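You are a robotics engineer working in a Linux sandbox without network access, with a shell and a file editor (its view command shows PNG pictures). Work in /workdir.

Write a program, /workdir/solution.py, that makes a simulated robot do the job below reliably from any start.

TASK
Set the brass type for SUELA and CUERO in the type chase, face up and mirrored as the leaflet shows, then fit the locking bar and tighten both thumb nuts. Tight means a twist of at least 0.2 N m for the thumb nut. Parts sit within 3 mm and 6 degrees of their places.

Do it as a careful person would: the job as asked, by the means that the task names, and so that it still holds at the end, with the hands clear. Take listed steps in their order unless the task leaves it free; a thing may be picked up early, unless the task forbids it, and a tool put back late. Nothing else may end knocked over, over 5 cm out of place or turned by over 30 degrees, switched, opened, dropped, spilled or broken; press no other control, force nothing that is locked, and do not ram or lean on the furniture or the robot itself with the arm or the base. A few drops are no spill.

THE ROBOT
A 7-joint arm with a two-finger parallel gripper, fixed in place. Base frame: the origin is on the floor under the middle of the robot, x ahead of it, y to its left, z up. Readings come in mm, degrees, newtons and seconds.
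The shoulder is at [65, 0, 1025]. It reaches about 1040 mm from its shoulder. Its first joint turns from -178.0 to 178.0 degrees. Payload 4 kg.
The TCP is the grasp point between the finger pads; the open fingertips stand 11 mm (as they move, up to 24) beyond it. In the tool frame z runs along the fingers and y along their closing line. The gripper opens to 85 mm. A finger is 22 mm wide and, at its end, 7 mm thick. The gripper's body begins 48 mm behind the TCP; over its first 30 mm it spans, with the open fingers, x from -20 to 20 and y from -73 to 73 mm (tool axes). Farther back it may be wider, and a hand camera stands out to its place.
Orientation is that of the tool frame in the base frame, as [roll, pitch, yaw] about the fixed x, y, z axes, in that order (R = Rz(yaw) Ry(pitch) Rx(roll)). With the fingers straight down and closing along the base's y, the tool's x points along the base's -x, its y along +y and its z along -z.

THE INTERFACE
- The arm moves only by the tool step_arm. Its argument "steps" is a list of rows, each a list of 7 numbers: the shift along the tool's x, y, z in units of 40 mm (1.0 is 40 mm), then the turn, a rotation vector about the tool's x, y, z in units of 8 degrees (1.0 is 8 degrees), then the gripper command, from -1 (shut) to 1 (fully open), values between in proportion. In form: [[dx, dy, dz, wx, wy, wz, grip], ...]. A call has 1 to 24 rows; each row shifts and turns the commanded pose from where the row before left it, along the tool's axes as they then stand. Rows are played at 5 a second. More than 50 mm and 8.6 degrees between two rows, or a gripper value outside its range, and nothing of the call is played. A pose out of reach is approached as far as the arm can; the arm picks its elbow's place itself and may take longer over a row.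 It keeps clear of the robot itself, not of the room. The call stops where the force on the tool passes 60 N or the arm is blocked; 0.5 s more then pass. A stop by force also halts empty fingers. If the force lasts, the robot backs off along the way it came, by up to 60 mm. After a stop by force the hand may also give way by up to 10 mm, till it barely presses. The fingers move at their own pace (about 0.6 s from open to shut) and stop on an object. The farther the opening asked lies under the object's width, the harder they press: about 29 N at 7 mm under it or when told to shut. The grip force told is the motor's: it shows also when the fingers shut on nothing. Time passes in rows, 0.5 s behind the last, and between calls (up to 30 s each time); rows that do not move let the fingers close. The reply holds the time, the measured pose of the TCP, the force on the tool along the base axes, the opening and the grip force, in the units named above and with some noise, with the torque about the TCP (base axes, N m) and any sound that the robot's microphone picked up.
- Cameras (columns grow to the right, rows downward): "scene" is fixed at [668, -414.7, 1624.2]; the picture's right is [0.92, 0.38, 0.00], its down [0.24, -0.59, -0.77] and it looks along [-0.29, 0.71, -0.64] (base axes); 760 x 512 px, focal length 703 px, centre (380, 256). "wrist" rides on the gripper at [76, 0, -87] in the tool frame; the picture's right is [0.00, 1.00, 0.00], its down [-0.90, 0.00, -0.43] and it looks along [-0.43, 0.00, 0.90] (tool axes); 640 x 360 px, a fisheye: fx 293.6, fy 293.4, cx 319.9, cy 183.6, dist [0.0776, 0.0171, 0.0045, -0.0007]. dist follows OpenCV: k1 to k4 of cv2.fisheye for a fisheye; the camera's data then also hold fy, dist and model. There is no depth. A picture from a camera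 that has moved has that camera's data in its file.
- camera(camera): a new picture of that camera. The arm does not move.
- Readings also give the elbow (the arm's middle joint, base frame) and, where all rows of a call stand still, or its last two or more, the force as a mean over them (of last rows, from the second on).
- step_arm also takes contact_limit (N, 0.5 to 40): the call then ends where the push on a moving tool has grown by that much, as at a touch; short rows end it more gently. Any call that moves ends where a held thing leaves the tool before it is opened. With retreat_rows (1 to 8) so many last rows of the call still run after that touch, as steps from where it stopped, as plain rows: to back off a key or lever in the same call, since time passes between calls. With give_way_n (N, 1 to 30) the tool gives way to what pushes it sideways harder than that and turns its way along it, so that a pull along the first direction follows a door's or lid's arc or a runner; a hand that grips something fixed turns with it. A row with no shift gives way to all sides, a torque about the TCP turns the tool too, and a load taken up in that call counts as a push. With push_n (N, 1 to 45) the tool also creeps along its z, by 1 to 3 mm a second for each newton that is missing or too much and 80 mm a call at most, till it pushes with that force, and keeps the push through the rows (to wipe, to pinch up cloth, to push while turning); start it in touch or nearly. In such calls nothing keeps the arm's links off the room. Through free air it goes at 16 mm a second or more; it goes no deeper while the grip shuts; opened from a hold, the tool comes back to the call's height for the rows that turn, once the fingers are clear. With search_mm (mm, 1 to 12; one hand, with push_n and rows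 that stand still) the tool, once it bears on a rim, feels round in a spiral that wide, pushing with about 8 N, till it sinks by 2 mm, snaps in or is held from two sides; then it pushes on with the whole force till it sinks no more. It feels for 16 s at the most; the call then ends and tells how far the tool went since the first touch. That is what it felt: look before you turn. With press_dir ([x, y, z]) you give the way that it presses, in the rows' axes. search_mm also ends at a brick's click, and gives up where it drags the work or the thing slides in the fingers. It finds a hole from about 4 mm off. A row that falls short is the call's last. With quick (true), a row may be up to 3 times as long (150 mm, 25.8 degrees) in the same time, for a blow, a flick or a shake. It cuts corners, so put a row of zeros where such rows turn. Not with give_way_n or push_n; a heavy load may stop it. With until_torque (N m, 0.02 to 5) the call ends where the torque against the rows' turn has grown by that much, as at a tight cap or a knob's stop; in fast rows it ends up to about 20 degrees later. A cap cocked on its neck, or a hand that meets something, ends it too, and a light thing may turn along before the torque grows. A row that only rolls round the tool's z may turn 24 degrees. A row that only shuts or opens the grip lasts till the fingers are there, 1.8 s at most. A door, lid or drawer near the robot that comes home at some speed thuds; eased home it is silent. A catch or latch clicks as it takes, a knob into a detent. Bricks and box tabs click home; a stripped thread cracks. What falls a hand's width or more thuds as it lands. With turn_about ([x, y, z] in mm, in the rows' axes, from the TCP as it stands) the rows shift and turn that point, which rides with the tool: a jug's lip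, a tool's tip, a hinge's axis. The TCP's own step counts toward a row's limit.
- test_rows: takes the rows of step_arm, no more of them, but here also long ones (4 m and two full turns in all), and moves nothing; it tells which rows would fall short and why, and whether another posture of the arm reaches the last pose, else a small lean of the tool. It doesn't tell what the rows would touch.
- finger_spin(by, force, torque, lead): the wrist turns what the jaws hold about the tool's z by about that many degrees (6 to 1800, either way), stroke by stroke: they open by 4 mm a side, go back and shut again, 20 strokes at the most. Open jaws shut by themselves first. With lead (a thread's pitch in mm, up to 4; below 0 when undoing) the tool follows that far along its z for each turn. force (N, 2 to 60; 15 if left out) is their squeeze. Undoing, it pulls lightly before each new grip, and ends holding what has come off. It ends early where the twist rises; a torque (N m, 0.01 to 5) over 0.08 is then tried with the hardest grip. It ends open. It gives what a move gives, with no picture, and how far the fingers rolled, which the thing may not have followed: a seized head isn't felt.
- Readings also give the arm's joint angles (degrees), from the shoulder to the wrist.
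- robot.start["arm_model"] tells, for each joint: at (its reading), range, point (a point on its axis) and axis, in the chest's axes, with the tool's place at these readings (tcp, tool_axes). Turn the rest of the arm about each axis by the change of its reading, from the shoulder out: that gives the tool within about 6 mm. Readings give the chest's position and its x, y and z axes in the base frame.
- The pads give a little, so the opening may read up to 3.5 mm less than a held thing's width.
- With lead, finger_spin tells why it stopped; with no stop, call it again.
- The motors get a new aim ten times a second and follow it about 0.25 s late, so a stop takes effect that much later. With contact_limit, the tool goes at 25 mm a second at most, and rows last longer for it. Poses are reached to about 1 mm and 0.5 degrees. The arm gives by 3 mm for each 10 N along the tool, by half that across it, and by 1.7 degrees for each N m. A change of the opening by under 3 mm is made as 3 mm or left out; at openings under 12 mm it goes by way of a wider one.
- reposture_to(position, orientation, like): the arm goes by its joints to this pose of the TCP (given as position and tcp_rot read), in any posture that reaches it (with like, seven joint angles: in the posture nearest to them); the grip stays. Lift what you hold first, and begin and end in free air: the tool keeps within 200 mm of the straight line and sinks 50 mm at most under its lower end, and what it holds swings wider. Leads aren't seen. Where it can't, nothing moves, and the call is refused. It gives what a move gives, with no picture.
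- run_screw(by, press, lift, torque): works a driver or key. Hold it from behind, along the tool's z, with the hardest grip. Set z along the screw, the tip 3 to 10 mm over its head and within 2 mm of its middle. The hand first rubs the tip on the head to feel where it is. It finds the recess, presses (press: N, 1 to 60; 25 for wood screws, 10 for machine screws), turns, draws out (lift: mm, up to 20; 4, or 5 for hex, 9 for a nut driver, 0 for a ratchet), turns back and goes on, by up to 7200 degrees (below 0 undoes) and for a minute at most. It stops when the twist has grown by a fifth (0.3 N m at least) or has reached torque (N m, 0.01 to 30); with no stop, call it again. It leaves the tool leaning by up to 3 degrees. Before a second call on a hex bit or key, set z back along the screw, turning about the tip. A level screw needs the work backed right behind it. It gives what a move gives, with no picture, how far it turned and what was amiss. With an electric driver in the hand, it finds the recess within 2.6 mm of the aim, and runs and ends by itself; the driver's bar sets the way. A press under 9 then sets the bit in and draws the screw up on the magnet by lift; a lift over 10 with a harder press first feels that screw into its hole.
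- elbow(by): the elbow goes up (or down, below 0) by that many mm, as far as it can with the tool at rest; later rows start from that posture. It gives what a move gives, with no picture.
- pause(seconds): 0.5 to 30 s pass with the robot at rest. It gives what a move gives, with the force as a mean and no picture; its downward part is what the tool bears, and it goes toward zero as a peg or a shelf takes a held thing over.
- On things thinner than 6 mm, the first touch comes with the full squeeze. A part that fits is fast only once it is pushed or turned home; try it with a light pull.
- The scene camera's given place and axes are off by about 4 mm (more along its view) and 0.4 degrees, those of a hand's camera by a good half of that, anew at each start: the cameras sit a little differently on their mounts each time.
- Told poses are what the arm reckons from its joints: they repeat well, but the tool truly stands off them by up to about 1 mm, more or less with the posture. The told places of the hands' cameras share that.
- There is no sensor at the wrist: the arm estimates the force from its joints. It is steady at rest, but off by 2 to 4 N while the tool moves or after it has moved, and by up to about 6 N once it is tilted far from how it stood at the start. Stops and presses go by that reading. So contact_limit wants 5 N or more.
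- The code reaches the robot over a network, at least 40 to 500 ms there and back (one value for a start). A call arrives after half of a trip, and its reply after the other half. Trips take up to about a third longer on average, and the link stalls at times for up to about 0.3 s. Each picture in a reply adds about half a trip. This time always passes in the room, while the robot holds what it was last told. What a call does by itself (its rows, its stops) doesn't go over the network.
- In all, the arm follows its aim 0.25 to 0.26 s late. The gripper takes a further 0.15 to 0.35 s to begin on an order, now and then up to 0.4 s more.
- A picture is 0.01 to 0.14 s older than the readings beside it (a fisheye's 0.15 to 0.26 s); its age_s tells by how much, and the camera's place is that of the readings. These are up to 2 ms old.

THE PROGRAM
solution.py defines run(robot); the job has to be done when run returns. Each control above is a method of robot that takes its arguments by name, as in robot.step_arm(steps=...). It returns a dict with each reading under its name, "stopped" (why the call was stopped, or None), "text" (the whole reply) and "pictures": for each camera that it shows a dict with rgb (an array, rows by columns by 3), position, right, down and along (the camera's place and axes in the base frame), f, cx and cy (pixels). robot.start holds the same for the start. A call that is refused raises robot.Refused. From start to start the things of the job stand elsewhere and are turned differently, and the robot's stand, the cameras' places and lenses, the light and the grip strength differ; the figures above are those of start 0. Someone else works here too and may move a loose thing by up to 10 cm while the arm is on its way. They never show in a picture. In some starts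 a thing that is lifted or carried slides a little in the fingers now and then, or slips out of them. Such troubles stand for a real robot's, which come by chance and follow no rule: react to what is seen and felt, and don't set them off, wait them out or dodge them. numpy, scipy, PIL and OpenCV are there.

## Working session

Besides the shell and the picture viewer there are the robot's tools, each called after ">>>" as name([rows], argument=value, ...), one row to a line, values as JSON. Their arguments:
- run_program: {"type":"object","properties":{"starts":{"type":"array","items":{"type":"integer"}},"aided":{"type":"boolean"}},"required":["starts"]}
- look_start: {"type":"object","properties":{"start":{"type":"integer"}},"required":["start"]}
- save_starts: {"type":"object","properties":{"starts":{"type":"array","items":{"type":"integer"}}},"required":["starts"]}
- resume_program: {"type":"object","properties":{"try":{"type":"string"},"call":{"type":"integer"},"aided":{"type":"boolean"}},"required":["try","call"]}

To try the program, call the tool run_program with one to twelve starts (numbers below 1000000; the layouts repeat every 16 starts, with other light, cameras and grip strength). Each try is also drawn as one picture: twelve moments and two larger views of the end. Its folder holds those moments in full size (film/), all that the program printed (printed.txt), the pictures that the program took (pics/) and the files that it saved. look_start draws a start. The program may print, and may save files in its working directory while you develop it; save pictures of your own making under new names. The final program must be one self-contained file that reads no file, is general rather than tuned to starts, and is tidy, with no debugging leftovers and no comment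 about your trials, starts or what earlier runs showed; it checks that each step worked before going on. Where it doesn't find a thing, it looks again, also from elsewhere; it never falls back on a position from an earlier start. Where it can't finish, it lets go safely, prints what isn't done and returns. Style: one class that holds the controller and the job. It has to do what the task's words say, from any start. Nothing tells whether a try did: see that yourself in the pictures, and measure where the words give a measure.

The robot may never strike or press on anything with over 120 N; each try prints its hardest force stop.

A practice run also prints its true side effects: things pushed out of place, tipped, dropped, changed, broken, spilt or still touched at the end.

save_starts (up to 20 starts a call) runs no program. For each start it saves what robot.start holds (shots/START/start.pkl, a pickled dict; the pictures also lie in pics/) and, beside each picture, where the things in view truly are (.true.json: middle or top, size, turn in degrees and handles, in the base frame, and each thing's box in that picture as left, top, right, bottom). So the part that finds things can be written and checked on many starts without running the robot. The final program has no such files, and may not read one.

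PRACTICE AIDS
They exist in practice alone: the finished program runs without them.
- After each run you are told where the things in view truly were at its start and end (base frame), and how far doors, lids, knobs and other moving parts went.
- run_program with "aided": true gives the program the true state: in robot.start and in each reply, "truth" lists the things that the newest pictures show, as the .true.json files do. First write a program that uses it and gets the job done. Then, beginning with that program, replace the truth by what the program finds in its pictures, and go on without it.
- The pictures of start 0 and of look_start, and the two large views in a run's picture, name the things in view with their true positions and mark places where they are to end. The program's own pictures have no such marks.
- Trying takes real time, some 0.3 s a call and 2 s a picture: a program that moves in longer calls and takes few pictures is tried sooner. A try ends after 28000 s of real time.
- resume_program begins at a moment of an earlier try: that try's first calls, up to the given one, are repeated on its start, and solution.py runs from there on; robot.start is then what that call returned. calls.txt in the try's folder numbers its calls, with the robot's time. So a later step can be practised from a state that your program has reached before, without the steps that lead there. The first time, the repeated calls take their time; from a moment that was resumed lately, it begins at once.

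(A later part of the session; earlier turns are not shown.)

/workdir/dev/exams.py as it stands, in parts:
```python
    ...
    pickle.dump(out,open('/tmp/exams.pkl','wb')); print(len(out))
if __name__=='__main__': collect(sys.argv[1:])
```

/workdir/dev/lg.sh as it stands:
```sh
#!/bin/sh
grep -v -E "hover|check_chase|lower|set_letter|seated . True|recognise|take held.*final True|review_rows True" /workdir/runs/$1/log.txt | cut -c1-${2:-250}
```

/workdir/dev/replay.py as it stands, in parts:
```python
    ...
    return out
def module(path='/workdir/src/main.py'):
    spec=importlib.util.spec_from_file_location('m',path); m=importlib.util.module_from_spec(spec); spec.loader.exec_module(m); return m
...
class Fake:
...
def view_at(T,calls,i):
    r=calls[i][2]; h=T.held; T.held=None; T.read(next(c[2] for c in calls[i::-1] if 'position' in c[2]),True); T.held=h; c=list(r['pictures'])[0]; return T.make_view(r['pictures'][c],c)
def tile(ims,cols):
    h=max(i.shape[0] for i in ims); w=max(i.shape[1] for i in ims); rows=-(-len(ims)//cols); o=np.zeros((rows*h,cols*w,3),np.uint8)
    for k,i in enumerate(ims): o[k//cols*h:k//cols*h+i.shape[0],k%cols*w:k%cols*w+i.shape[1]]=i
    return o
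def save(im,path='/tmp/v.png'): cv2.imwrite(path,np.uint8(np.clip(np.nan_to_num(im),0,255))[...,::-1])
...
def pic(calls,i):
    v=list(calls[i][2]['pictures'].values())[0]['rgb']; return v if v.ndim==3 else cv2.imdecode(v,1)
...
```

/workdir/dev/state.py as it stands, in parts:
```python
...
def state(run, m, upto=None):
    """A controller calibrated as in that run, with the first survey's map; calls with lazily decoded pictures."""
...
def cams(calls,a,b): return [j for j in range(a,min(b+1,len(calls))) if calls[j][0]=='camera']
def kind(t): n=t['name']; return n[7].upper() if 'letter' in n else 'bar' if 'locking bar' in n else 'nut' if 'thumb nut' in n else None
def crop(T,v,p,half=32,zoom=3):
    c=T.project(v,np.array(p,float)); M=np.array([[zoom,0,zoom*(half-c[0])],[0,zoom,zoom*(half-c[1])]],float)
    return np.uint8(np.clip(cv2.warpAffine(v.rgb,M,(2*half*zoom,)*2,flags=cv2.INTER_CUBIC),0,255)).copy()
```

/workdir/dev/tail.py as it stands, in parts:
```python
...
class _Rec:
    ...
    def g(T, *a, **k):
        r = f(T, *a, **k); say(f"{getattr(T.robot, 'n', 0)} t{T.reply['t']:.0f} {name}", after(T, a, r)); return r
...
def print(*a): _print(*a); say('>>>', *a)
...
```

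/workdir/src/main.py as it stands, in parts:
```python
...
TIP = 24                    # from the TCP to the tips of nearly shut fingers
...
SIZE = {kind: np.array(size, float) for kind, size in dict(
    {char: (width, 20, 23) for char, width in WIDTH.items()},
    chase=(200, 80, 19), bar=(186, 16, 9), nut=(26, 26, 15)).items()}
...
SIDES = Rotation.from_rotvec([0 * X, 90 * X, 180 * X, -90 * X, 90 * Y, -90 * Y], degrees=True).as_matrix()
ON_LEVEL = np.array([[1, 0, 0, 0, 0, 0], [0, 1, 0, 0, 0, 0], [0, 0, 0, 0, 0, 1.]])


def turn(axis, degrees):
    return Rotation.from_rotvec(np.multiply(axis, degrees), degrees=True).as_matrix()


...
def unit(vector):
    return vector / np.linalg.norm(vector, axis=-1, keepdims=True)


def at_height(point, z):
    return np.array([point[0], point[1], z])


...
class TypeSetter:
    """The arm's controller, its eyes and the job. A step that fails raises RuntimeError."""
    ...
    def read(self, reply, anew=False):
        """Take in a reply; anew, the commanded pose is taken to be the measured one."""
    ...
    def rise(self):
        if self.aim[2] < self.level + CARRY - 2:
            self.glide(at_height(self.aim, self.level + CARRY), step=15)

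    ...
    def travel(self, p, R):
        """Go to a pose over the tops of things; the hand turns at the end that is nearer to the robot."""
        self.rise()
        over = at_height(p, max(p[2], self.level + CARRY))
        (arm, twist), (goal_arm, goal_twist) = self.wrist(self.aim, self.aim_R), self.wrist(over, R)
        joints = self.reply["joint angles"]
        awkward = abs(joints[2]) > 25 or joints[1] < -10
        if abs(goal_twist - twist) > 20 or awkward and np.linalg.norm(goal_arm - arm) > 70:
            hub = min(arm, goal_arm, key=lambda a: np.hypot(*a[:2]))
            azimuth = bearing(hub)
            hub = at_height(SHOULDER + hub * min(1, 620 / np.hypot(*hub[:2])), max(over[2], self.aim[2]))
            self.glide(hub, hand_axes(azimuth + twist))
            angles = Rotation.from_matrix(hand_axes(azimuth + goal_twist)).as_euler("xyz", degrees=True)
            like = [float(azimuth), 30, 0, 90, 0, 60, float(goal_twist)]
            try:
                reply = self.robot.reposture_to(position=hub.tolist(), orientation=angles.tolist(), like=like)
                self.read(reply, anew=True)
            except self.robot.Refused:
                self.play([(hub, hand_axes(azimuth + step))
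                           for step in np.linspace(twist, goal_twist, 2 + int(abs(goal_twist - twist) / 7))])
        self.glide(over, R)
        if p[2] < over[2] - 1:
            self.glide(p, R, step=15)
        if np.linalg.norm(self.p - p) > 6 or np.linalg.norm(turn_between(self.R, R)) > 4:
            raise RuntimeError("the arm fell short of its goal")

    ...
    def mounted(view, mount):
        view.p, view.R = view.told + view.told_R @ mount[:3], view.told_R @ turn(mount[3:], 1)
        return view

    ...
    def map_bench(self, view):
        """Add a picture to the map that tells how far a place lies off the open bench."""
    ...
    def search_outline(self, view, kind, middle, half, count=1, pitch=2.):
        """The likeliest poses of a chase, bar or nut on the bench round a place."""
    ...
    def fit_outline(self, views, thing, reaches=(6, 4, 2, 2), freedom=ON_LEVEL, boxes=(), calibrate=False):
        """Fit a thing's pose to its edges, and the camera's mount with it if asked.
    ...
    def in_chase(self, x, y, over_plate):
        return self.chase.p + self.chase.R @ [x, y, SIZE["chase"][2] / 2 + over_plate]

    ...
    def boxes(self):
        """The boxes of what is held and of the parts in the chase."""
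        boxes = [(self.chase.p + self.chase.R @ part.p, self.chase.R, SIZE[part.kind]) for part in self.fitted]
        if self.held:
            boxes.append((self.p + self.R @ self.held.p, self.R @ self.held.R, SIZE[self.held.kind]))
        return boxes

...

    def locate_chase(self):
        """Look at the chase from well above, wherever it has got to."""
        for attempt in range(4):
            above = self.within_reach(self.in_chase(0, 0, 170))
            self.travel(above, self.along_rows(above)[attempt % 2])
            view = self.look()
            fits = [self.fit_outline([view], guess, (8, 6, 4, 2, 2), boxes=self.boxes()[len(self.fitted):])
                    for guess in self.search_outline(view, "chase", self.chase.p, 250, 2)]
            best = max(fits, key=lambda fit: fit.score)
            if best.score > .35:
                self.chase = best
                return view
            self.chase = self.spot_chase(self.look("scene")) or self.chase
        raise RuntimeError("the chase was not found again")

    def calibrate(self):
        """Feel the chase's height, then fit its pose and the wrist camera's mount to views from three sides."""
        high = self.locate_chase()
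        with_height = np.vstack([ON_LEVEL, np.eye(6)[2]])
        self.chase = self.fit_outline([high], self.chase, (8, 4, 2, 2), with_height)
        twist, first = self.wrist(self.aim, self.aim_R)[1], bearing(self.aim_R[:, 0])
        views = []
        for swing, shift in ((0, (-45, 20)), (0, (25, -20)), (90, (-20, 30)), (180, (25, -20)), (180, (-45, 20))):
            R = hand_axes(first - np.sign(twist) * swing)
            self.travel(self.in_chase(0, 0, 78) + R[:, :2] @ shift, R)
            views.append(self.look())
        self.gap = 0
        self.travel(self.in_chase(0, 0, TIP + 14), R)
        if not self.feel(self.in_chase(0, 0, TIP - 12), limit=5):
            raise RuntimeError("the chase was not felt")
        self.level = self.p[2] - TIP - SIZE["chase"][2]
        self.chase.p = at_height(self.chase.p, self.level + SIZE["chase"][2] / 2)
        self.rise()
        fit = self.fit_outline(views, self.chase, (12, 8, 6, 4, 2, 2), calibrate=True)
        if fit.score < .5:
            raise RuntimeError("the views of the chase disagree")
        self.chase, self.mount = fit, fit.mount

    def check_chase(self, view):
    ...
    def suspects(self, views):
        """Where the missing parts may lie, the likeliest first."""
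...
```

```bash
cd /workdir; sh dev/lg.sh 028_start19 230 | grep -v stroke | head -40; echo; sh dev/lg.sh 028_start28 230 | grep -v stroke | head -20
```

```text
>>> Trouble: the views of the chase disagree
>>> Trouble: the views of the chase disagree
80 t128 calibrate chase[463.59 335.95 749.3 ] y-45.2 s0.95 level 739.8 mount [ 4.52 -0.07  1.01 -0.29  0.08  0.04]
95 t176 survey nut1.94 L1.92 E1.91 C1.91 M1.90 T1.88 O1.86 S1.85 nut1.85 A1.84 E1.82 R1.79 U1.79 U1.79 bar1.72 missing []
   !179 step_arm [428.8, 473.5, 832.8] 0.0 stopped in row 4: the held thing left the tool; the commanded pose is now the measured one
>>> Trouble: L slipped out of the fingers
199 t366 survey nut1.94 M1.90 T1.87 C1.87 O1.85 A1.83 E1.82 R1.79 U1.78 nut1.76 bar1.68 missing ['L']
199 t366 suspects C[813.54  78.98 767.1 ] y-178.0 s15.78 (err [ 425.5 -411.    15.1] -23) C[802.36  85.24 763.91] y-52.6 s14.31 (err [ 414.4 -404.8   11.9] 102) C[679.77 -29.86 752.06] y109.3 s12.01 (err [ 291.8 -519.9    0.1] -96
214 t402 examine None
229 t426 examine None
244 t455 examine None
259 t482 examine None
302 t595 survey nut1.94 nut1.93 T1.93 R1.91 E1.90 M1.90 O1.90 bar1.88 C1.87 A1.87 U1.86 L1.83 missing []
321 t630 examine L[408.34 474.82 750.49] y-140.8 s96.74 (err [ 0.3 -0.2  0.5] -1) stands False z [-0.63  0.78 -0.01]
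327 t648 take held [ 7.84  0.   19.32] final False lean [ 0.36 -0.45 -0.82] open 13.3 F 24.8 J [80. 69. 28. 54.  5. 76. 62.]
335 t664 park L[623.79 259.82 751.3 ] y-170.1 (err [-1.2 -2.2 -0.7] -4) z [ 0. -0.  1.] lean [-0.14  0.81 -0.57] J [ -8.  64. -15.  68. -45.  68. 125.]
352 t695 examine L[624.64 261.42 751.3 ] y-165.9 (err [-0.4 -0.6 -0.7] 0) stands True z [0. 0. 1.]
391 t765 take held [-0.07 -0.   16.3 ] final False lean [-0. -0. -1.] open 18.3 F 24.9 J [29. 69.  2. 40. -2. 72. 86.]
399 t779 park A[663.79 239.82 751.3 ] y16.9 (err [-1.2 -0.2 -0.7] -0) z [-0. -0.  1.] lean [-0.  0. -1.] J [22. 58.  2. 53. -2. 70. 87.]
472 t915 examine None
>>> Trouble: U is not where it was seen
490 t960 survey nut1.94 M1.90 T1.88 O1.86 nut1.85 E1.82 R1.80 bar1.79 U1.70 missing []
505 t990 examine U[845.84 268.16 751.3 ] y105.5 (err [ 0.8  0.2 -0.7] 0) stands True z [0. 0. 1.]
524 t1024 take held [-1.67 -0.   25.29] final False lean [ 0.76  0.14 -0.64] open 17.2 F 24.8 J [ 30.  64.  15.  77. -10.  -9.  -6.]
532 t1038 park U[683.79 199.82 751.3 ] y54.4 (err [-1.2  0.8 -0.7] -1) z [0. 0. 1.] lean [ 0.62 -0.45 -0.64] J [ 75.  76.  73.  88. -36.  34. -52.]
659 t1269 press_on 0.00
664 t1277 press_on -0.30
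   !682 step_arm [522.3, 278.8, 808.5] 25.4 
>>> Trouble: the nut does not go onto its stud
690 t1335 park nut[503.79 159.82 747.3 ] y-57.2 (err [-0.2 -0.2  0.3] -17) z [-0. -0.  1.] lean [-0.  0. -1.] J [ 18.  37.  -2.  98.   2.  45. 102.]
708 t1372 survey nut1.91 M1.89 T1.85 nut1.79 missing []
759 t1454 press_on 5.80
875 t1670 press_on -0.10
884 t1681 press_on 5.90
1003 t1892 press_on -0.20
>>> The job is done.

28 t39 calibrate chase[392.62 477.38 749.3 ] y-44.9 s0.92 level 739.8 mount [ 0.6  -0.7  -4.02 -0.12  0.28 -0.38]
43 t72 survey nut1.95 A1.93 E1.91 L1.90 U1.90 S1.89 T1.89 R1.88 O1.88 U1.86 M1.86 C1.84 bar1.83 E1.82 nut1.82 missing []
265 t426 seated R False packed -13.1 [-16.71 -19.16  14.  ] yaw 1.0 s0.83
269 t429 seated R False packed -13.1 [-15.57 -18.83  14.  ] yaw 10.2 s0.58
275 t442 seated R False packed -13.1 [-12.25 -17.53  14.  ] yaw -0.8 s0.43
>>> Trouble: R is not seated
293 t473 survey nut1.96 T1.88 O1.87 M1.85 bar1.84 nut1.79 missing ['R']
293 t473 suspects C[368.99 475.2  763.88] y134.4 s24.86 (err [-34.   35.2  -0.1] 179) C[774.73 720.83 786.44] y155.9 s13.51 (err [371.7 280.8  22.4] -159)
308 t504 examine A[369.61 473.59 765.23] y44.0 s40.50 (err [-16.4 -37.4   1.2] 89) stands False z [ 0.03 -0.01  1.  ]
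312 t513 take held [-9.61 -0.   32.67] final False lean [ 0.04  0.05 -1.  ] open 18.4 F 33.8 J [56. 48. -4. 83.  5. 46. 72.]
320 t525 park A[374.99 347.84 751.3 ] y35.1 (err [ -11.  -163.2  -12.7] 80) z [-0. -0.  1.] lean [ 0.02 -0.02 -1.  ] J [48. 36. -3. 98.  4. 46. 72.]
335 t547 examine R[370.2  348.66 751.3 ] y-55.3 (err [ 0.2 -0.3 -0.7] -0) stands True z [0. 0. 1.]
350 t581 survey Rinf nut1.96 nut1.90 T1.89 O1.88 M1.85 bar1.84 missing []
435 t706 press_on -0.10
440 t714 press_on -0.10
   !458 step_arm [446.5, 415.5, 800.1] 25.2 
489 t795 press_on 5.90
603 t980 press_on 0.00
614 t994 press_on 6.00
748 t1202 press_on 0.00
```

```bash
cd /workdir; cat > /tmp/c.py <<'E'
import sys,time; sys.path.insert(0,'dev')
from state import *
m=module(); ims=[]
T,c=state('028_start28',m)
for j in (258,265,269,275):
    j=[k for k in cams(c,0,j)][-1]
    v=view_at(T,c,j); t=[t for t in c[j][2]['truth'] if kind(t)=='R']; print(j,t,[t for t in c[j][2]['truth'] if 'chase' in t['name']][0]['centre'])
    ims.append(crop(T,v,[369,474,770],48,3))
T,c=state('028_start19',m)
for j in cams(c,185,199)[-4:]:
    v=view_at(T,c,j); ims.append(crop(T,v,[408,475,750],48,3))
save(tile(ims,4))
save(tile([pic(c,j) for j in cams(c,0,30)][:6],2),'/tmp/v2.png')
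E
python3 /tmp/c.py; sed -n '/^25. t4/,/^275 t442 seated/p' runs/028_start28/log.txt | cut -c1-220
```

```text
255 [{'name': 'letter r type', 'centre': [363.0, 479.0, 805.0], 'size': [16.0, 20.0, 23.0], 'yaw': -45.0, 'tilt': 6, 'foot_top_z': [792.0, 818.0]}] [362.0, 447.0, 760.0]
265 [{'name': 'letter r type', 'centre': [367.0, 476.0, 764.0], 'size': [16.0, 20.0, 23.0], 'yaw': -45.0, 'tilt': 0, 'foot_top_z': [752.0, 775.0]}] [362.0, 447.0, 760.0]
269 [{'name': 'letter r type', 'centre': [367.0, 476.0, 764.0], 'size': [16.0, 20.0, 23.0], 'yaw': -45.0, 'tilt': 0, 'foot_top_z': [752.0, 775.0]}] [362.0, 447.0, 760.0]
275 [{'name': 'letter r type', 'centre': [367.0, 476.0, 764.0], 'size': [16.0, 20.0, 23.0], 'yaw': -45.0, 'tilt': 0, 'foot_top_z': [752.0, 775.0]}] [362.0, 447.0, 760.0]
255 t412 check_chase True chase[392.94 477.69 749.3 ] y-44.9 s0.97
255 t412 hover  TRUE slide [ 0.3 -0.7 -0.4] tilt 6
258 t419 lower -17.36 -19.00 0 -14.00 -> True at [-17.31 -18.54  18.88] held [-4.64 -0.   24.92] under -2.1 F [0.7, -1.0, 2.4]
265 t426 check_chase True chase[392.95 477.34 749.3 ] y-45.0 s0.97
265 t426 seated R False packed -13.1 [-16.71 -19.16  14.  ] yaw 1.0 s0.83
269 t429 check_chase True chase[392.63 477.42 749.3 ] y-45.0 s0.95
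269 t429 seated R False packed -13.1 [-15.57 -18.83  14.  ] yaw 10.2 s0.58
275 t442 check_chase True chase[392.75 477.5  749.3 ] y-44.9 s0.97
275 t442 seated R False packed -13.1 [-12.25 -17.53  14.  ] yaw -0.8 s0.43
```

View /tmp/v.png

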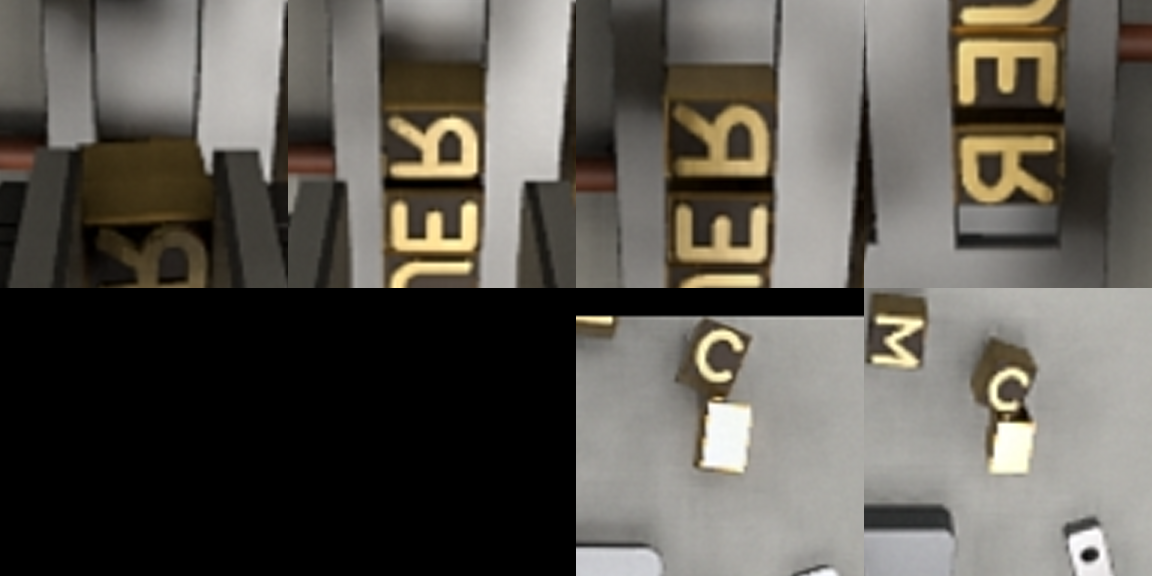

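View /tmp/v2.png

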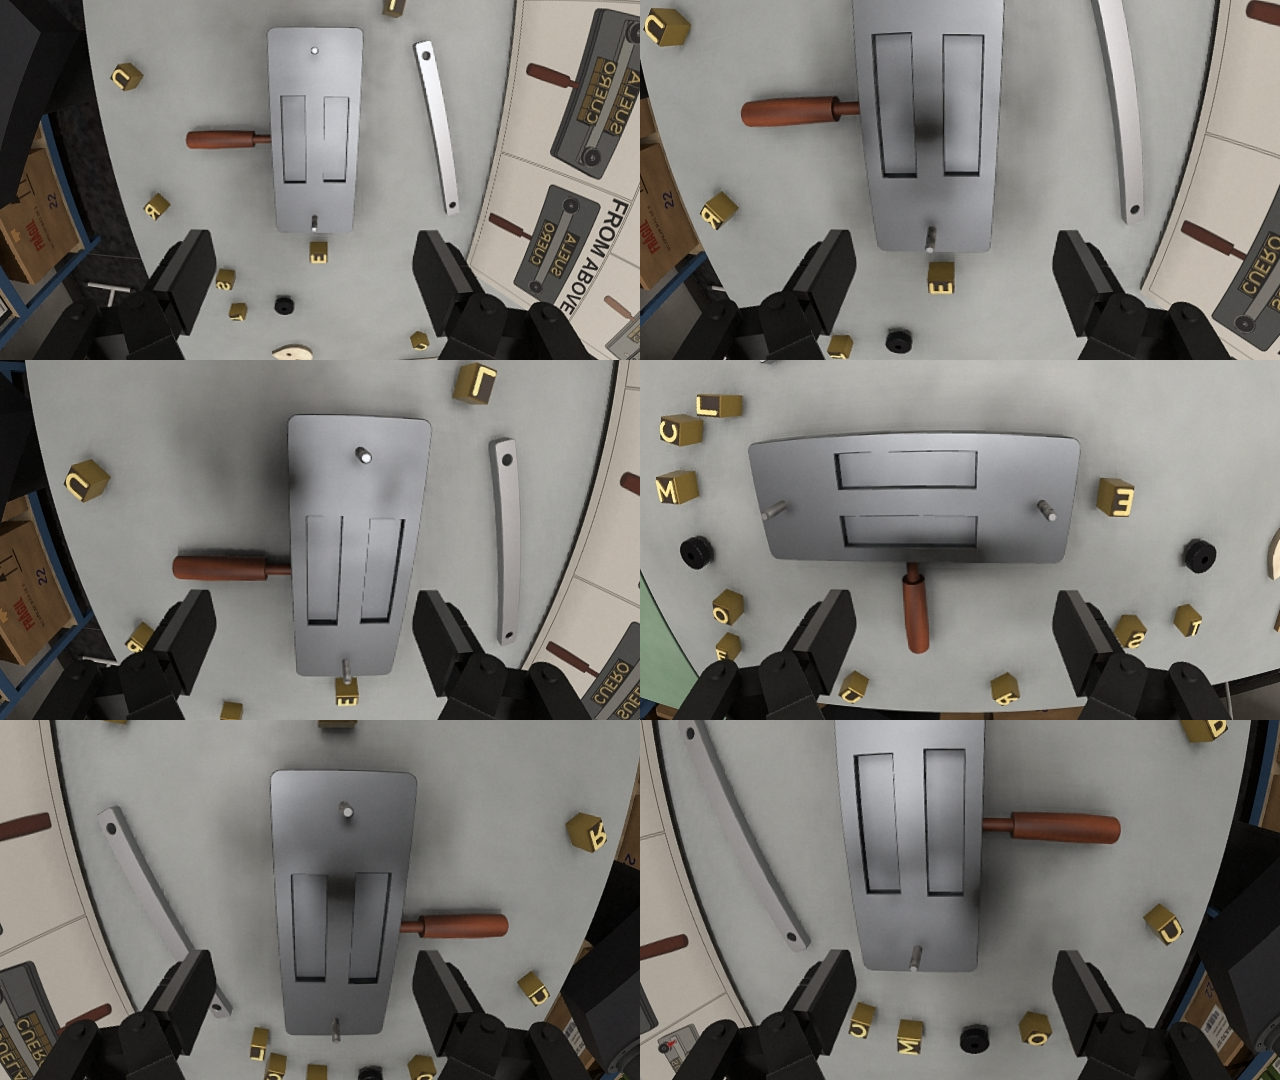

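```bash
cd /workdir; python3 - <<'E'
s=open('src/main.py').read()
def rep(a,b):
    global s
    assert s.count(a)==1,(s.count(a),a); s=s.replace(a,b)
rep('''        fit = self.fit_outline(views, self.chase, (12, 8, 6, 4, 2, 2), calibrate=True)
''','''        # A camera that sits off its place sees the chase shifted one way from one side, the other way from the other.
        one, other = (self.chase_near(view, 150).p for view in (views[1], views[3]))
        self.chase.p = (one + other) / 2
        self.mount = self.mount + np.r_[(other - one) / 2 @ views[1].told_R, 0, 0, 0]
        fit = self.fit_outline([self.mounted(view, self.mount) for view in views], self.chase, (8, 6, 4, 2, 2),
                               calibrate=True)
''')
rep('''        if fit.score < .5:
            raise RuntimeError("the views of the chase disagree")
''','''        if fit.score < .5:
            self.mount = np.zeros(6)
            raise RuntimeError("the views of the chase disagree")
''')
rep('''            fits = [self.fit_outline([view], guess, (8, 6, 4, 2, 2), boxes=self.boxes()[len(self.fitted):])
                    for guess in self.search_outline(view, "chase", self.chase.p, 250, 2)]
            best = max(fits, key=lambda fit: fit.score)
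''','''            best = self.chase_near(view, 250)
''')
rep('''    def locate_chase(self):''','''    def chase_near(self, view, half):
        """The best fit of the chase round its last known place."""
        fits = [self.fit_outline([view], guess, (8, 6, 4, 2, 2), boxes=self.boxes()[len(self.fitted):])
                for guess in self.search_outline(view, "chase", self.chase.p, half, 2)]
        return max(fits, key=lambda fit: fit.score)

    def locate_chase(self):''')
open('src/main.py','w').write(s)
E
cat > /tmp/cal.py <<'E'
import sys,time; sys.path.insert(0,'dev')
from state import *
m=module(); rng=np.random.default_rng(int(sys.argv[1]))
for run in sys.argv[2:]:
    T0,c=state(run,m); o=f'{run} {T0.mount}'
    js=cams(c,0,30)[:6]
    for k in range(4):
        T=m.TypeSetter(Fake(c)); extra=(T0.mount[:3]-m.unit(rng.normal(0,1,3))*9)*(k>0)
        T.chase=m.Record(kind='chase',p=T0.chase.p+[3,-3,0],R=T0.chase.R)
        def look(vs=iter(js)):
            v=view_at(T,c,next(vs)); v.told=v.told+v.told_R@extra; return T.mounted(v,T.mount)
        def feel(*a,**k): T.p=m.at_height(T.p,T0.level+19+24); return True
        T.look=look; T.travel=lambda *a:0; T.rise=lambda:0; T.feel=feel
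        try: T.calibrate(); o+=f' | {np.abs(T.mount[:3]+extra-T0.mount[:3]).max():.1f} {np.abs(T.chase.p-T0.chase.p).max():.2f} {T.chase.score:.2f}'
        except (RuntimeError,StopIteration) as e: o+=f' | FAIL {e}'
    print(o,flush=True)
E
python3 /tmp/cal.py 0 028_start19 028_start24 028_start26 028_start16 028_start17 028_start28 028_start29 > /tmp/o1.txt & python3 /tmp/cal.py 1 028_start22 027_start8 027_start14 027_start15 026_start9 026_start7 025_start1; wait; cat /tmp/o1.txt
```

```text
Traceback (most recent call last):
  File "/tmp/cal.py", line 14, in <module>
    try: T.calibrate(); o+=f' | {np.abs(T.mount[:3]+extra-T0.mount[:3]).max():.1f} {np.abs(T.chase.p-T0.chase.p).max():.2f} {T.chase.score:.2f}'
         ~~~~~~~~~~~^^
  File "/workdir/src/main.py", line 780, in calibrate
    high = self.locate_chase()
  File "/workdir/src/main.py", line 768, in locate_chase
    above = self.within_reach(self.in_chase(0, 0, 170))
  File "/workdir/src/main.py", line 731, in within_reach
    p = p - max(0, self.overhang(p) + 25 - (p[2] - self.level - CARRY) / 2) * self.back
                   ~~~~~~~~~~~~~^^^
  File "/workdir/src/main.py", line 328, in overhang
    return (points - self.map_middle) @ self.back - self.depth
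                     ^^^^^^^^^^^^^^^
AttributeError: 'TypeSetter' object has no attribute 'map_middle'
Traceback (most recent call last):
  File "/tmp/cal.py", line 14, in <module>
    try: T.calibrate(); o+=f' | {np.abs(T.mount[:3]+extra-T0.mount[:3]).max():.1f} {np.abs(T.chase.p-T0.chase.p).max():.2f} {T.chase.score:.2f}'
         ~~~~~~~~~~~^^
  File "/workdir/src/main.py", line 780, in calibrate
    high = self.locate_chase()
  File "/workdir/src/main.py", line 768, in locate_chase
    above = self.within_reach(self.in_chase(0, 0, 170))
  File "/workdir/src/main.py", line 731, in within_reach
    p = p - max(0, self.overhang(p) + 25 - (p[2] - self.level - CARRY) / 2) * self.back
                   ~~~~~~~~~~~~~^^^
  File "/workdir/src/main.py", line 328, in overhang
    return (points - self.map_middle) @ self.back - self.depth
                     ^^^^^^^^^^^^^^^
AttributeError: 'TypeSetter' object has no attribute 'map_middle'
```

```bash
cd /workdir; sed -i 's/T.look=look; /T.look=look; T.within_reach=lambda p:p; /' /tmp/cal.py
python3 /tmp/cal.py 0 028_start19 028_start24 028_start26 028_start16 028_start17 028_start28 028_start29 > /tmp/o1.txt & python3 /tmp/cal.py 1 028_start22 027_start8 027_start14 027_start15 026_start9 026_start7 025_start1; wait; cat /tmp/o1.txt;  sh dev/lg.sh 028_start26 200 | grep -v stroke | sed -n '3,200p' | grep -v -E "^[0-9]+ t[0-9]+ survey" | cut -c1-200
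```

```text
028_start22 [ 1.01 -2.55 -0.4  -0.26 -0.04 -0.  ] | 0.0 0.00 0.92 | 0.1 0.00 0.92 | 0.1 0.00 0.92 | 0.0 0.00 0.92
027_start8 [ 3.98  1.36 -2.77 -0.43 -0.01  0.25] | 0.0 0.00 0.90 | 0.0 0.00 0.90 | 0.0 0.00 0.90 | 0.0 0.00 0.91
027_start14 [-3.16 -0.62 -1.87 -0.14  0.03  0.33] | 0.0 0.00 0.91 | 0.0 0.00 0.91 | 0.1 0.00 0.91 | 0.1 0.00 0.91
027_start15 [ 3.37 -2.07 -7.85 -0.01 -0.05  0.07] | FAIL  | FAIL  | FAIL  | FAIL 
026_start9 [ 0.31 -2.79  2.94 -0.29 -0.12  0.03] | 0.0 0.00 0.88 | 0.1 0.00 0.88 | 0.0 0.00 0.88 | 0.0 0.00 0.88
026_start7 [ 2.25  0.29  1.47  0.02  0.26 -0.16] | 0.0 0.00 0.94 | 0.1 0.00 0.94 | FAIL the views of the chase disagree | 0.0 0.00 0.94
025_start1 [ 0.34  3.28 -0.11 -0.12  0.12 -0.04] | 0.0 0.00 0.94 | 0.0 0.00 0.93 | 0.0 0.00 0.93 | 0.0 0.00 0.93
028_start19 [ 4.52 -0.07  1.01 -0.29  0.08  0.04] | 0.7 0.17 0.93 | 0.7 0.17 0.93 | 0.6 0.17 0.93 | 0.7 0.18 0.93
028_start24 [ 2.24  0.37 -1.72 -0.4  -0.17  0.01] | 0.0 0.00 0.95 | 0.0 0.00 0.95 | 0.0 0.00 0.95 | 0.0 0.00 0.95
028_start26 [ 0.86  0.09  5.23 -0.1  -0.33  0.04] | 0.0 0.00 0.93 | 0.0 0.00 0.93 | 0.1 0.00 0.93 | 0.0 0.00 0.93
028_start16 [ 3.46 -3.14 -0.17 -0.25  0.06 -0.19] | 0.0 0.00 0.91 | 0.0 0.00 0.91 | 0.0 0.00 0.91 | 0.0 0.00 0.91
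028_start17 [ 4.67 -1.49  2.7  -0.2  -0.31 -0.18] | 0.0 0.00 0.92 | 0.1 0.00 0.92 | 0.1 0.00 0.92 | 0.0 0.00 0.92
028_start28 [ 0.6  -0.7  -4.02 -0.12  0.28 -0.38] | 0.0 0.00 0.92 | 0.0 0.00 0.92 | 0.0 0.00 0.92 | 0.0 0.00 0.92
028_start29 [ 1.7   1.77 -7.53 -0.07 -0.21  0.48] | FAIL  | FAIL  | FAIL  | FAIL 
58 t114 examine L[168.13 674.4  751.5 ] y-137.9 (err [ 0.1  1.4 -0.5] -1) stands True z [0. 0. 1.]
>>> Trouble: the fingers missed E
152 t306 examine E[198.76 460.13 751.5 ] y153.0 (err [ 0.8  1.1 -0.5] 1) stands True z [0. 0. 1.]
   !191 step_arm [351.1, 476.6, 831.7] 0.0 stopped in row 11: the held thing left the tool; the commanded pose is now the measured one
>>> Trouble: L slipped out of the fingers
211 t421 suspects 
256 t546 suspects C[405.03 469.95 747.87] y-103.1 s36.59 (err [ 37.  -79.   -4.1] 35) C[702.95 191.67 747.96] y151.9 s7.60 (err [ 334.9 -357.3   -4. ] -70)
271 t590 examine L[405.43 471.31 747.79] y146.4 s110.87 (err [0.4 0.3 0.8] 115) stands False z [-0.71  0.71  0.03]
277 t605 take held [-0.33  0.   22.21] final False lean [-0.02  0.02 -1.  ] open 23.6 F 43.9 J [54. 53.  2. 76. -4. 51. -5.]
285 t623 park L[517.46 388.   746.5 ] y-58.7 (err [ 0.5 -0.  -0.5] 15) z [-0.52  0.86 -0.  ] lean [ 0.01  0.01 -1.  ] J [43. 50.  5. 69. -4. 61. -6.]
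302 t653 examine L[518.17 388.5  747.53] y-103.3 s132.37 (err [1.2 0.5 0.5] -29) stands False z [-0.49  0.87  0.02]
308 t666 take held [ 2.16  0.   26.48] final False lean [ 0.3  -0.49 -0.82] open 20.1 F 44.0 J [65. 69. 22. 54. 12. 74. 60.]
316 t682 park L[577.46 348.   751.5 ] y-67.8 (err [ 0.5 -0.  -0.5] 179) z [ 0. -0.  1.] lean [-0.3   0.75 -0.59] J [ -1.  67. -23.  63. -34.  69. 119.]
331 t708 examine L[577.65 349.08 751.5 ] y112.5 (err [ 0.6  1.1 -0.5] -0) stands True z [0. 0. 1.]
>>> Trouble: E slipped out of the fingers
   !489 step_arm [333.6, 438.1, 833.9] 0.0 stopped in row 1: the held thing left the tool; the commanded pose is now the measured one
>>> Trouble: stopped in row 1: the held thing left the tool; the commanded pose is now the measured one
507 t1083 suspects C[336.49 442.19 766.41] y130.1 s68.31 (err [-31.5  37.2   2.4] 175) C[687.4  492.83 769.47] y-126.0 s11.99 (err [319.4  87.8   5.5] -81) C[697.73 503.97 793.17] y-125.8 s9.39 (err [
522 t1116 examine L[335.84 441.23 767.08] y-48.0 s100.57 (err [-26.2 -23.8   3.1] -3) stands False z [0.6  0.54 0.59]
528 t1131 take held [-2.6  -0.   28.81] final False lean [-0.38 -0.43 -0.82] open 14.5 F 44.2 J [ 58.  77.  16.  27. -18. 112.  -8.]
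>>> Trouble: L slipped out of the fingers
   !531 step_arm [349.4, 453.8, 835.0] 0.0 stopped in row 1: the held thing left the tool; the commanded pose is now the measured one
>>> Trouble: stopped in row 1: the held thing left the tool; the commanded pose is now the measured one
551 t1178 suspects C[334.85 440.81 764.21] y-33.6 s76.73 (err [-33.2  35.8   0.2] 11) C[586.51 604.54 752.6 ] y32.3 s15.17 (err [218.5 199.5 -11.4] 77) C[700.23 507.73 789.1 ] y-126.7 s10.45 (err [332
566 t1211 examine L[334.16 439.58 765.82] y-36.6 s104.69 (err [-27.8 -25.4   1.8] 8) stands False z [0.53 0.71 0.46]
572 t1226 take held [-0.61  0.   30.72] final False lean [-0.35 -0.46 -0.82] open 13.9 F 44.0 J [ 60.  77.  15.  28. -15. 111.   1.]
580 t1241 park L[337.46 308.   751.5 ] y-71.7 (err [ -24.5 -157.   -12.5] -27) z [-0.  0.  1.] lean [ 0.44  0.15 -0.89] J [ 92.  30.  39. 136. -17.  -1. -26.]
599 t1273 examine E[338.15 308.85 751.5 ] y-73.4 (err [ 1.1  0.8 -0.5] -0) stands True z [0. 0. 1.]
719 t1500 press_on 0.10
724 t1508 press_on 0.00
   !734 step_arm [250.8, 267.6, 831.9] 0.0 stopped in row 5: the held thing left the tool; the commanded pose is now the measured one
>>> Trouble: nut slipped out of the fingers
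769 t1589 examine nut[326.66 292.43 747.31] y0.0 s147.75 (err [0.7 0.4 0.3] -89) stands False z [ 0. -0. -1.]
775 t1602 take held [ 1.54 -0.   26.47] final False lean [ 0.55 -0.15 -0.82] open 24.8 F 43.7 J [ 81.  43.   6. 125.  70.  33.  22.]
783 t1619 park nut[477.46 328.   753.  ] y-55.3 (err [ 0.5 -0.   0. ] -96) z [-0.65  0.76  0.  ] lean [-0.53  0.62 -0.58] J [ -9.  72. -46.  68.  -7.  72. 115.]
800 t1647 examine nut[474.32 332.96 751.82] y69.9 s93.84 (err [-2.7  5.  -1.2] 29) stands False z [ 0.65 -0.76  0.07]
804 t1656 take held [-0.25  0.   22.67] final False lean [-0.45  0.37 -0.81] open 25.7 F 43.9 J [ 22.  61.   3.  71. -34.  72. -54.]
   !805 step_arm [485.6, 324.2, 829.7] 0.0 stopped in row 5: the held thing left the tool; the commanded pose is now the measured one
>>> Trouble: nut slipped out of the fingers
841 t1731 examine nut[495.52 319.75 747.5 ] y1.3 (err [0.5 0.7 0.5] -48) stands True z [0. 0. 1.]
   !859 step_arm [414.5, 385.9, 802.1] 26.0 stopped in row 3: it sank and bears again, or is held from two sides; the commanded pose is now the measured one
   !878 step_arm [297.2, 490.3, 805.5] 25.2 
892 t1818 press_on 6.10
1016 t2023 press_on -0.10
1027 t2038 press_on 6.00
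1146 t2232 press_on 0.00
>>> The job is done.
```

```bash
cd /workdir; cat > /tmp/c.py <<'E'
import sys,time; sys.path.insert(0,'dev')
from state import *
m=module()
for run in ('027_start15','028_start29','028_start19'):
    T0,c=state(run,m); print(run,[(j,list(c[j][2]['pictures'])[0]) for j in cams(c,0,40)]); print(open(f'runs/{run}/log.txt').readline())
    T=m.TypeSetter(Fake(c)); T.chase=m.Record(kind='chase',p=T0.chase.p+[3,-3,0],R=T0.chase.R)
    for j in cams(c,0,40)[:8]:
        if 'wrist' in c[j][2]['pictures']:
            v=view_at(T,c,j); f=T.chase_near(v,250); print('  ',j,f.p-T0.chase.p,round(f.score,2),[ (g.p-T0.chase.p)[:2] for g in T.search_outline(v,'chase',T.chase.p,250,2)])
E
python3 /tmp/c.py
```

```text
027_start15 [(5, 'wrist'), (9, 'wrist'), (13, 'wrist'), (19, 'wrist'), (26, 'wrist'), (31, 'wrist')]
36 t48 calibrate chase[463.27 335.87 749.3 ] y-45.1 s0.93 level 739.8 mount [ 3.37 -2.07 -7.85 -0.01 -0.05  0.07]

   5 [ 2.18 -6.06  0.2 ] 0.43 [array([-1., -3.]), array([-171., -195.])]
   9 [-0.38 -4.03  0.2 ] 0.28 [array([-1., -5.]), array([-117., -127.])]
   13 [-2.73 -2.98  0.2 ] 0.31 [array([-5., -1.]), array([-129., -125.])]
   19 [-0.69 -3.39  0.2 ] 0.31 [array([-1., -1.]), array([-195.,  -17.])]
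   26 [4.45 0.56 0.2 ] 0.32 [array([5., 1.]), array([-113., -125.])]
   31 [1.61 1.12 0.2 ] 0.35 [array([1., 3.]), array([ 39., 115.])]
028_start29 [(5, 'wrist'), (11, 'wrist'), (16, 'wrist'), (23, 'wrist'), (30, 'wrist'), (35, 'wrist')]
40 t72 calibrate chase[428.34 300.58 749.7 ] y-45.3 s0.93 level 740.2 mount [ 1.7   1.77 -7.53 -0.07 -0.21  0.48]

   5 [ 1.16  1.7  -0.2 ] 0.42 [array([ 3., -1.]), array([-129., -127.])]
   11 [ 3.5  -3.43 -0.2 ] 0.28 [array([ 1., -1.]), array([-121., -123.])]
   16 [ 4.21 -2.94 -0.2 ] 0.25 [array([ 7., -5.]), array([-113., -125.])]
   23 [ 3.51 -2.76 -0.2 ] 0.25 [array([3., 1.]), array([-125., -121.])]
   30 [-6.95  4.55 -0.2 ] 0.29 [array([-7.,  3.]), array([-125., -121.])]
   35 [-2.43  0.05 -0.2 ] 0.25 [array([-1.,  1.]), array([-125., -117.])]
028_start19 [(5, 'wrist'), (8, 'wrist'), (11, 'wrist'), (16, 'wrist'), (21, 'wrist'), (24, 'wrist'), (31, 'wrist'), (34, 'wrist'), (37, 'wrist')]
>>> Trouble: the views of the chase disagree

   5 [-4.57 -2.65  0.2 ] 0.9 [array([-5., -1.]), array([-183., -189.])]
   8 [-4.64 -2.57  0.2 ] 0.93 [array([-5., -1.]), array([-143., -117.])]
   11 [-4.33 -2.57  0.2 ] 0.92 [array([-7.,  1.]), array([-131., -137.])]
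   16 [-2.79  4.26  0.2 ] 0.85 [array([-1.,  5.]), array([-133., -113.])]
   21 [3.94 2.74 0.2 ] 0.99 [array([5., 1.]), array([ 43., 139.])]
   24 [4.17 2.5  0.2 ] 0.98 [array([5., 3.]), array([ 49., 151.])]
   31 [4.48 2.95 0.2 ] 0.9 [array([7., 1.]), array([-135., -125.])]
   34 [4.1  2.33 0.2 ] 0.89 [array([5., 1.]), array([ 49., 153.])]
```

```bash
cd /workdir; python3 - <<'E'
s=open('src/main.py').read()
def rep(a,b):
    global s
    assert s.count(a)==1,(s.count(a),a); s=s.replace(a,b)
rep('''ON_LEVEL = np.array([[1, 0, 0, 0, 0, 0], [0, 1, 0, 0, 0, 0], [0, 0, 0, 0, 0, 1.]])
''','''# The ways in which a fit may move a thing, as rows of a shift and a turn.
ON_LEVEL, AT_ANY_LEVEL = np.eye(6)[[0, 1, 5]], np.eye(6)[[0, 1, 2, 5]]
''')
rep('''    def chase_near(self, view, half):''','''    def chase_near(self, view, half, freedom):''')
rep('''guess, (8, 6, 4, 2, 2), boxes=self.boxes()[len(self.fitted):])''','''guess, (8, 6, 4, 2, 2), freedom, self.boxes()[len(self.fitted):])''')
rep('''    def locate_chase(self):''','''    def locate_chase(self, freedom=ON_LEVEL):''')
rep('''            view = self.look()
            best = self.chase_near(view, 250)
            if best.score > .35:
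                self.chase = best
                return view
''','''            fit = self.chase_near(self.look(), 250, freedom)
            if fit.score > .35:
                self.chase = fit
                return
''')
rep('''        high = self.locate_chase()
        with_height = np.vstack([ON_LEVEL, np.eye(6)[2]])
        self.chase = self.fit_outline([high], self.chase, (8, 4, 2, 2), with_height)
''','''        self.mount = np.zeros(6)
        self.locate_chase(AT_ANY_LEVEL)
''')
rep('''        self.travel(self.in_chase(0, 0, TIP + 14), R)
        if not self.feel(self.in_chase(0, 0, TIP - 12), limit=5):''','''        self.travel(self.in_chase(0, 0, TIP + 22), R)
        if not self.feel(self.in_chase(0, 0, TIP - 22), limit=5):''')
rep('''        self.chase.p = at_height(self.chase.p, self.level + SIZE["chase"][2] / 2)
        self.rise()
''','''        self.rise()
''')
rep('''        one, other = (self.chase_near(view, 150).p for view in (views[1], views[3]))
        self.chase.p = (one + other) / 2
        self.mount = self.mount + np.r_[(other - one) / 2 @ views[1].told_R, 0, 0, 0]
''','''        one, other = (self.chase_near(view, 150, AT_ANY_LEVEL).p for view in (views[1], views[3]))
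        self.chase.p = at_height((one + other) / 2, self.level + SIZE["chase"][2] / 2)
        self.mount[:3] = (self.chase.p - one) @ views[1].told_R
''')
rep('''            self.mount = np.zeros(6)
            raise RuntimeError("the views''','''            raise RuntimeError("the views''')
open('src/main.py','w').write(s)
E
sed -i 's/cams(c,0,30)\[:6\]/cams(c,0,40)[:6]/; s/m.unit(rng.normal(0,1,3))\*9/m.unit(rng.normal(0,1,3))*12/' /tmp/cal.py
python3 /tmp/cal.py 0 028_start19 028_start24 028_start26 028_start16 028_start17 028_start28 028_start29 > /tmp/o1.txt & python3 /tmp/cal.py 1 028_start22 027_start8 027_start14 027_start15 026_start9 026_start7 025_start1; wait; cat /tmp/o1.txt
```

```text
028_start22 [ 1.01 -2.55 -0.4  -0.26 -0.04 -0.  ] | 0.0 0.00 0.92 | 0.1 0.00 0.92 | 0.1 0.00 0.92 | 0.0 0.00 0.92
027_start8 [ 3.98  1.36 -2.77 -0.43 -0.01  0.25] | 0.0 0.00 0.90 | 0.0 0.00 0.90 | 0.1 0.00 0.90 | 0.1 0.00 0.91
027_start14 [-3.16 -0.62 -1.87 -0.14  0.03  0.33] | 0.0 0.00 0.91 | 0.0 0.00 0.91 | 0.1 0.00 0.91 | 0.1 0.00 0.91
027_start15 [ 3.37 -2.07 -7.85 -0.01 -0.05  0.07] | 0.0 0.00 0.93 | 0.0 0.00 0.93 | 0.0 0.00 0.93 | 0.0 0.00 0.93
026_start9 [ 0.31 -2.79  2.94 -0.29 -0.12  0.03] | 0.0 0.00 0.88 | 0.1 0.00 0.88 | 0.1 0.00 0.88 | 0.0 0.00 0.88
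026_start7 [ 2.25  0.29  1.47  0.02  0.26 -0.16] | 0.0 0.00 0.94 | 0.1 0.00 0.94 | 0.0 0.00 0.94 | 0.1 0.00 0.94
025_start1 [ 0.34  3.28 -0.11 -0.12  0.12 -0.04] | 0.0 0.00 0.94 | 0.0 0.00 0.93 | 0.0 0.00 0.93 | 0.1 0.00 0.93
028_start19 [ 4.52 -0.07  1.01 -0.29  0.08  0.04] | 0.7 0.17 0.93 | 0.7 0.17 0.93 | 0.6 0.17 0.93 | 0.7 0.18 0.93
028_start24 [ 2.24  0.37 -1.72 -0.4  -0.17  0.01] | 0.0 0.00 0.95 | 0.0 0.00 0.95 | 0.1 0.00 0.95 | 0.1 0.01 0.95
028_start26 [ 0.86  0.09  5.23 -0.1  -0.33  0.04] | 0.0 0.00 0.93 | 0.1 0.00 0.93 | 0.1 0.00 0.93 | 0.0 0.00 0.93
028_start16 [ 3.46 -3.14 -0.17 -0.25  0.06 -0.19] | 0.0 0.00 0.91 | 0.0 0.00 0.91 | 0.0 0.00 0.91 | 0.1 0.00 0.91
028_start17 [ 4.67 -1.49  2.7  -0.2  -0.31 -0.18] | 0.0 0.00 0.92 | 0.1 0.00 0.92 | 0.1 0.01 0.92 | 0.0 0.00 0.92
028_start28 [ 0.6  -0.7  -4.02 -0.12  0.28 -0.38] | 0.0 0.00 0.92 | 0.1 0.00 0.92 | 0.0 0.00 0.92 | 0.1 0.00 0.92
028_start29 [ 1.7   1.77 -7.53 -0.07 -0.21  0.48] | 0.0 0.00 0.93 | 0.0 0.00 0.93 | 0.0 0.00 0.93 | 0.0 0.00 0.93
```

```bash
cd /workdir; cat dev/surveys.py | head -50; grep -n "^48[0-9]\|^47[0-9]" runs/028_start26/log.txt | cut -c1-200
```

```text
import sys,re; sys.path.insert(0,'/workdir/dev')
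from drops import *
def surveys(m, runs=['011','012_start0','012_start1','012_start2','012_start3','015_start4','015_start5','015_start8','015_start10']):
    for run in runs:
        cache=f'/tmp/sv_{run}.pkl'
        if not os.path.exists(cache):
            d=glob.glob(f'/workdir/runs/{run}*')[0]; calls=load(d)
            lines=open(d+('/log.txt' if run>'015' else '/printed.txt')).read().split('\n')
            for n,k,r in calls:
                if 'position' in r: p=np.array(r['position']); R=m.Rotation.from_euler('xyz',r['tcp_rot'],degrees=True).as_matrix()
                if 'wrist' in (r.get('pictures') or {}): r['pictures']['wrist']['position']=p+R@[75.7,0,-87]
            T=m.TypeSetter(Fake(calls)); T.find_chase(); T.calibrate(); out=[]
            for l in lines:
                if ' survey ' in l:
                    i=int(l.split()[0]); idx=[j for j in range(i+1) if calls[j][0]=='camera'][-4:]
                    vs=[view_at(T,calls,j) for j in idx]; tr=[]
                    for j in idx: tr+=[t for t in calls[j][2]['truth'] if not any(np.linalg.norm(np.subtract(t['centre'],u['centre']))<3 for u in tr)]
                    for v in vs: T.map_bench(v); v.rgb=np.uint8(v.rgb)
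                    if vs[0].p[2]>1030 and len(out)<2: out.append((vs,tr))
            pickle.dump((calls[:1],{k:getattr(T,k) for k in 'mount level chase white bench off_bench map_middle back'.split()},out),open(cache,'wb'))
        calls,state,out=pickle.load(open(cache,'rb'))
        for k,(vs,tr) in enumerate(out):
            T=m.TypeSetter(Fake(calls)); T.__dict__.update(state)
            for v in vs: v.rgb=np.float32(v.rgb)
            for t in tr: n=t['name']; t['kind']=n[7].upper() if 'letter' in n else 'bar' if 'locking bar' in n else 'nut' if 'thumb nut' in n else None; t['centre']=np.array(t['centre'])
            yield f'{run}.{k}',T,vs,tr
99:475 t1008 check_chase True chase[358.22 442.83 749.5 ] y-45.2 s0.94
100:475 t1008 seated U True packed 17.4 [ 16.44 -18.85  14.  ] yaw -0.7 s0.90
101:475 t1008 set_letter ===== U [ 16.44 -19.    14.  ]
102:480 t1016 recognise E[506.08 142.83 751.5 ] y149.0 s0.96 (err [ 0.1  0.8 -0.5] -0)
103:484 t1024 take held [-5.39  0.   24.49] final True lean [ 0.  0. -1.] open 20.1 F 43.8 J [ 23.  42.   9. 101. -10.  37. -39.]
```

```bash
cd /workdir; cat > dev/fallen.py <<'E'
"""For every recorded survey with a fallen part: its rank among the suspects."""
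import sys,time; sys.path.insert(0,'/workdir/dev')
from state import *
from collections import Counter
def cases(m,runs):
    for run in runs:
        T,c=state(run,m); seen=[]
        for l in open(f'runs/{run}/log.txt'):
            if ' survey ' not in l: continue
            n=int(l.split()[0]); js=[j for j in cams(c,0,n) if 'wrist' in c[j][2]['pictures']]
            close=c[js[-1]][2]['pictures']['wrist']['position'][2]<T.level+280; js=js[-12 if close else -4:]
            tr=[]
            for j in js: tr+=[t for t in c[j][2]['truth'] if not any(np.linalg.norm(np.subtract(t['centre'],u['centre']))<3 for u in tr)]
            ch=[t for t in tr if 'chase' in t['name']][0]; R=m.turn(m.Z,ch['yaw'])
            T.chase=m.Record(kind='chase',p=m.at_height(np.array(ch['centre'])+R@[0,42.7,0],T.level+9.5),R=R)
            down=[t for t in tr if kind(t) and kind(t) in m.WIDTH and t['tilt']>8]
            key=(close,[t['centre'] for t in down])
            if not down or key in seen: continue
            seen.append(key)
            vs=[view_at(T,c,j) for j in js]
            for v in vs: T.map_bench(v)
            T.chase=max((T.fit_outline([v],T.chase,(4,2,2)) for v in vs[-3:]),key=lambda f:f.score) if not close else T.chase
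            up=[t for t in tr if kind(t) and t not in down]
            T.loose=[m.Record(kind=kind(t),p=np.array(t['centre'],float),R=m.turn(m.Z,t['yaw'])) for t in up]; T.fitted=[]
            T.missing=lambda:Counter(['E'])
            yield run,n,close,T,vs,down
if __name__=='__main__':
    m=module()
    for run,n,close,T,vs,down in cases(m,sys.argv[1:]):
        t0=time.time(); s=T.suspects(vs)
        print(run,n,'close' if close else 'high',kind(down[0]),down[0]['centre'],down[0]['tilt'],' '.join(('*' if np.linalg.norm(f.p-down[0]['centre'])<14 else '')+f'{f.score:.0f}' for f in s),f'{time.time()-t0:.0f}s',flush=True)
E
python3 dev/fallen.py 028_start24 028_start26 028_start16 > /tmp/o1.txt 2>&1 & python3 dev/fallen.py 028_start19 027_start2 027_start8 025_start1 025_start12 026_start6 027_start14; wait; cat /tmp/o1.txt
```

```text
028_start19 199 high L [408.0, 475.0, 750.0] 90 16 12 11 5s
028_start19 302 close L [408.0, 475.0, 750.0] 90 *46 14s
027_start2 118 high E [226.0, 433.0, 747.0] 90 *76 56 10 4s
025_start1 150 high L [391.0, 509.0, 766.0] 59 *67 10 4s
025_start12 228 high U [417.0, 452.0, 777.0] 89 *33 4s
025_start12 337 close U [417.0, 452.0, 777.0] 89 *32 12s
026_start6 271 high U [538.0, 510.0, 752.0] 180 *46 13 5s
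028_start24 128 high E [418.0, 110.0, 750.0] 90 *40 5s
028_start24 297 high C [522.0, 192.0, 748.0] 90 *69 4s
028_start24 400 high C [596.0, 292.0, 767.0] 32 *65 6s
028_start24 620 high O [447.0, 469.0, 750.0] 90 *106 5s
028_start24 716 close O [447.0, 469.0, 750.0] 90 *50 13s
028_start26 211 high L [405.0, 471.0, 747.0] 90 19 4s
028_start26 256 close L [405.0, 471.0, 747.0] 90 *37 8 15s
028_start26 507 high E [335.0, 441.0, 766.0] 57 *69 15 13 4s
028_start26 551 high E [334.0, 439.0, 766.0] 63 *76 7 4s
028_start16 330 high U [372.0, 545.0, 764.0] 63 *97 5s
028_start16 491 high E [182.0, 600.0, 747.0] 90 *121 13 5s
```

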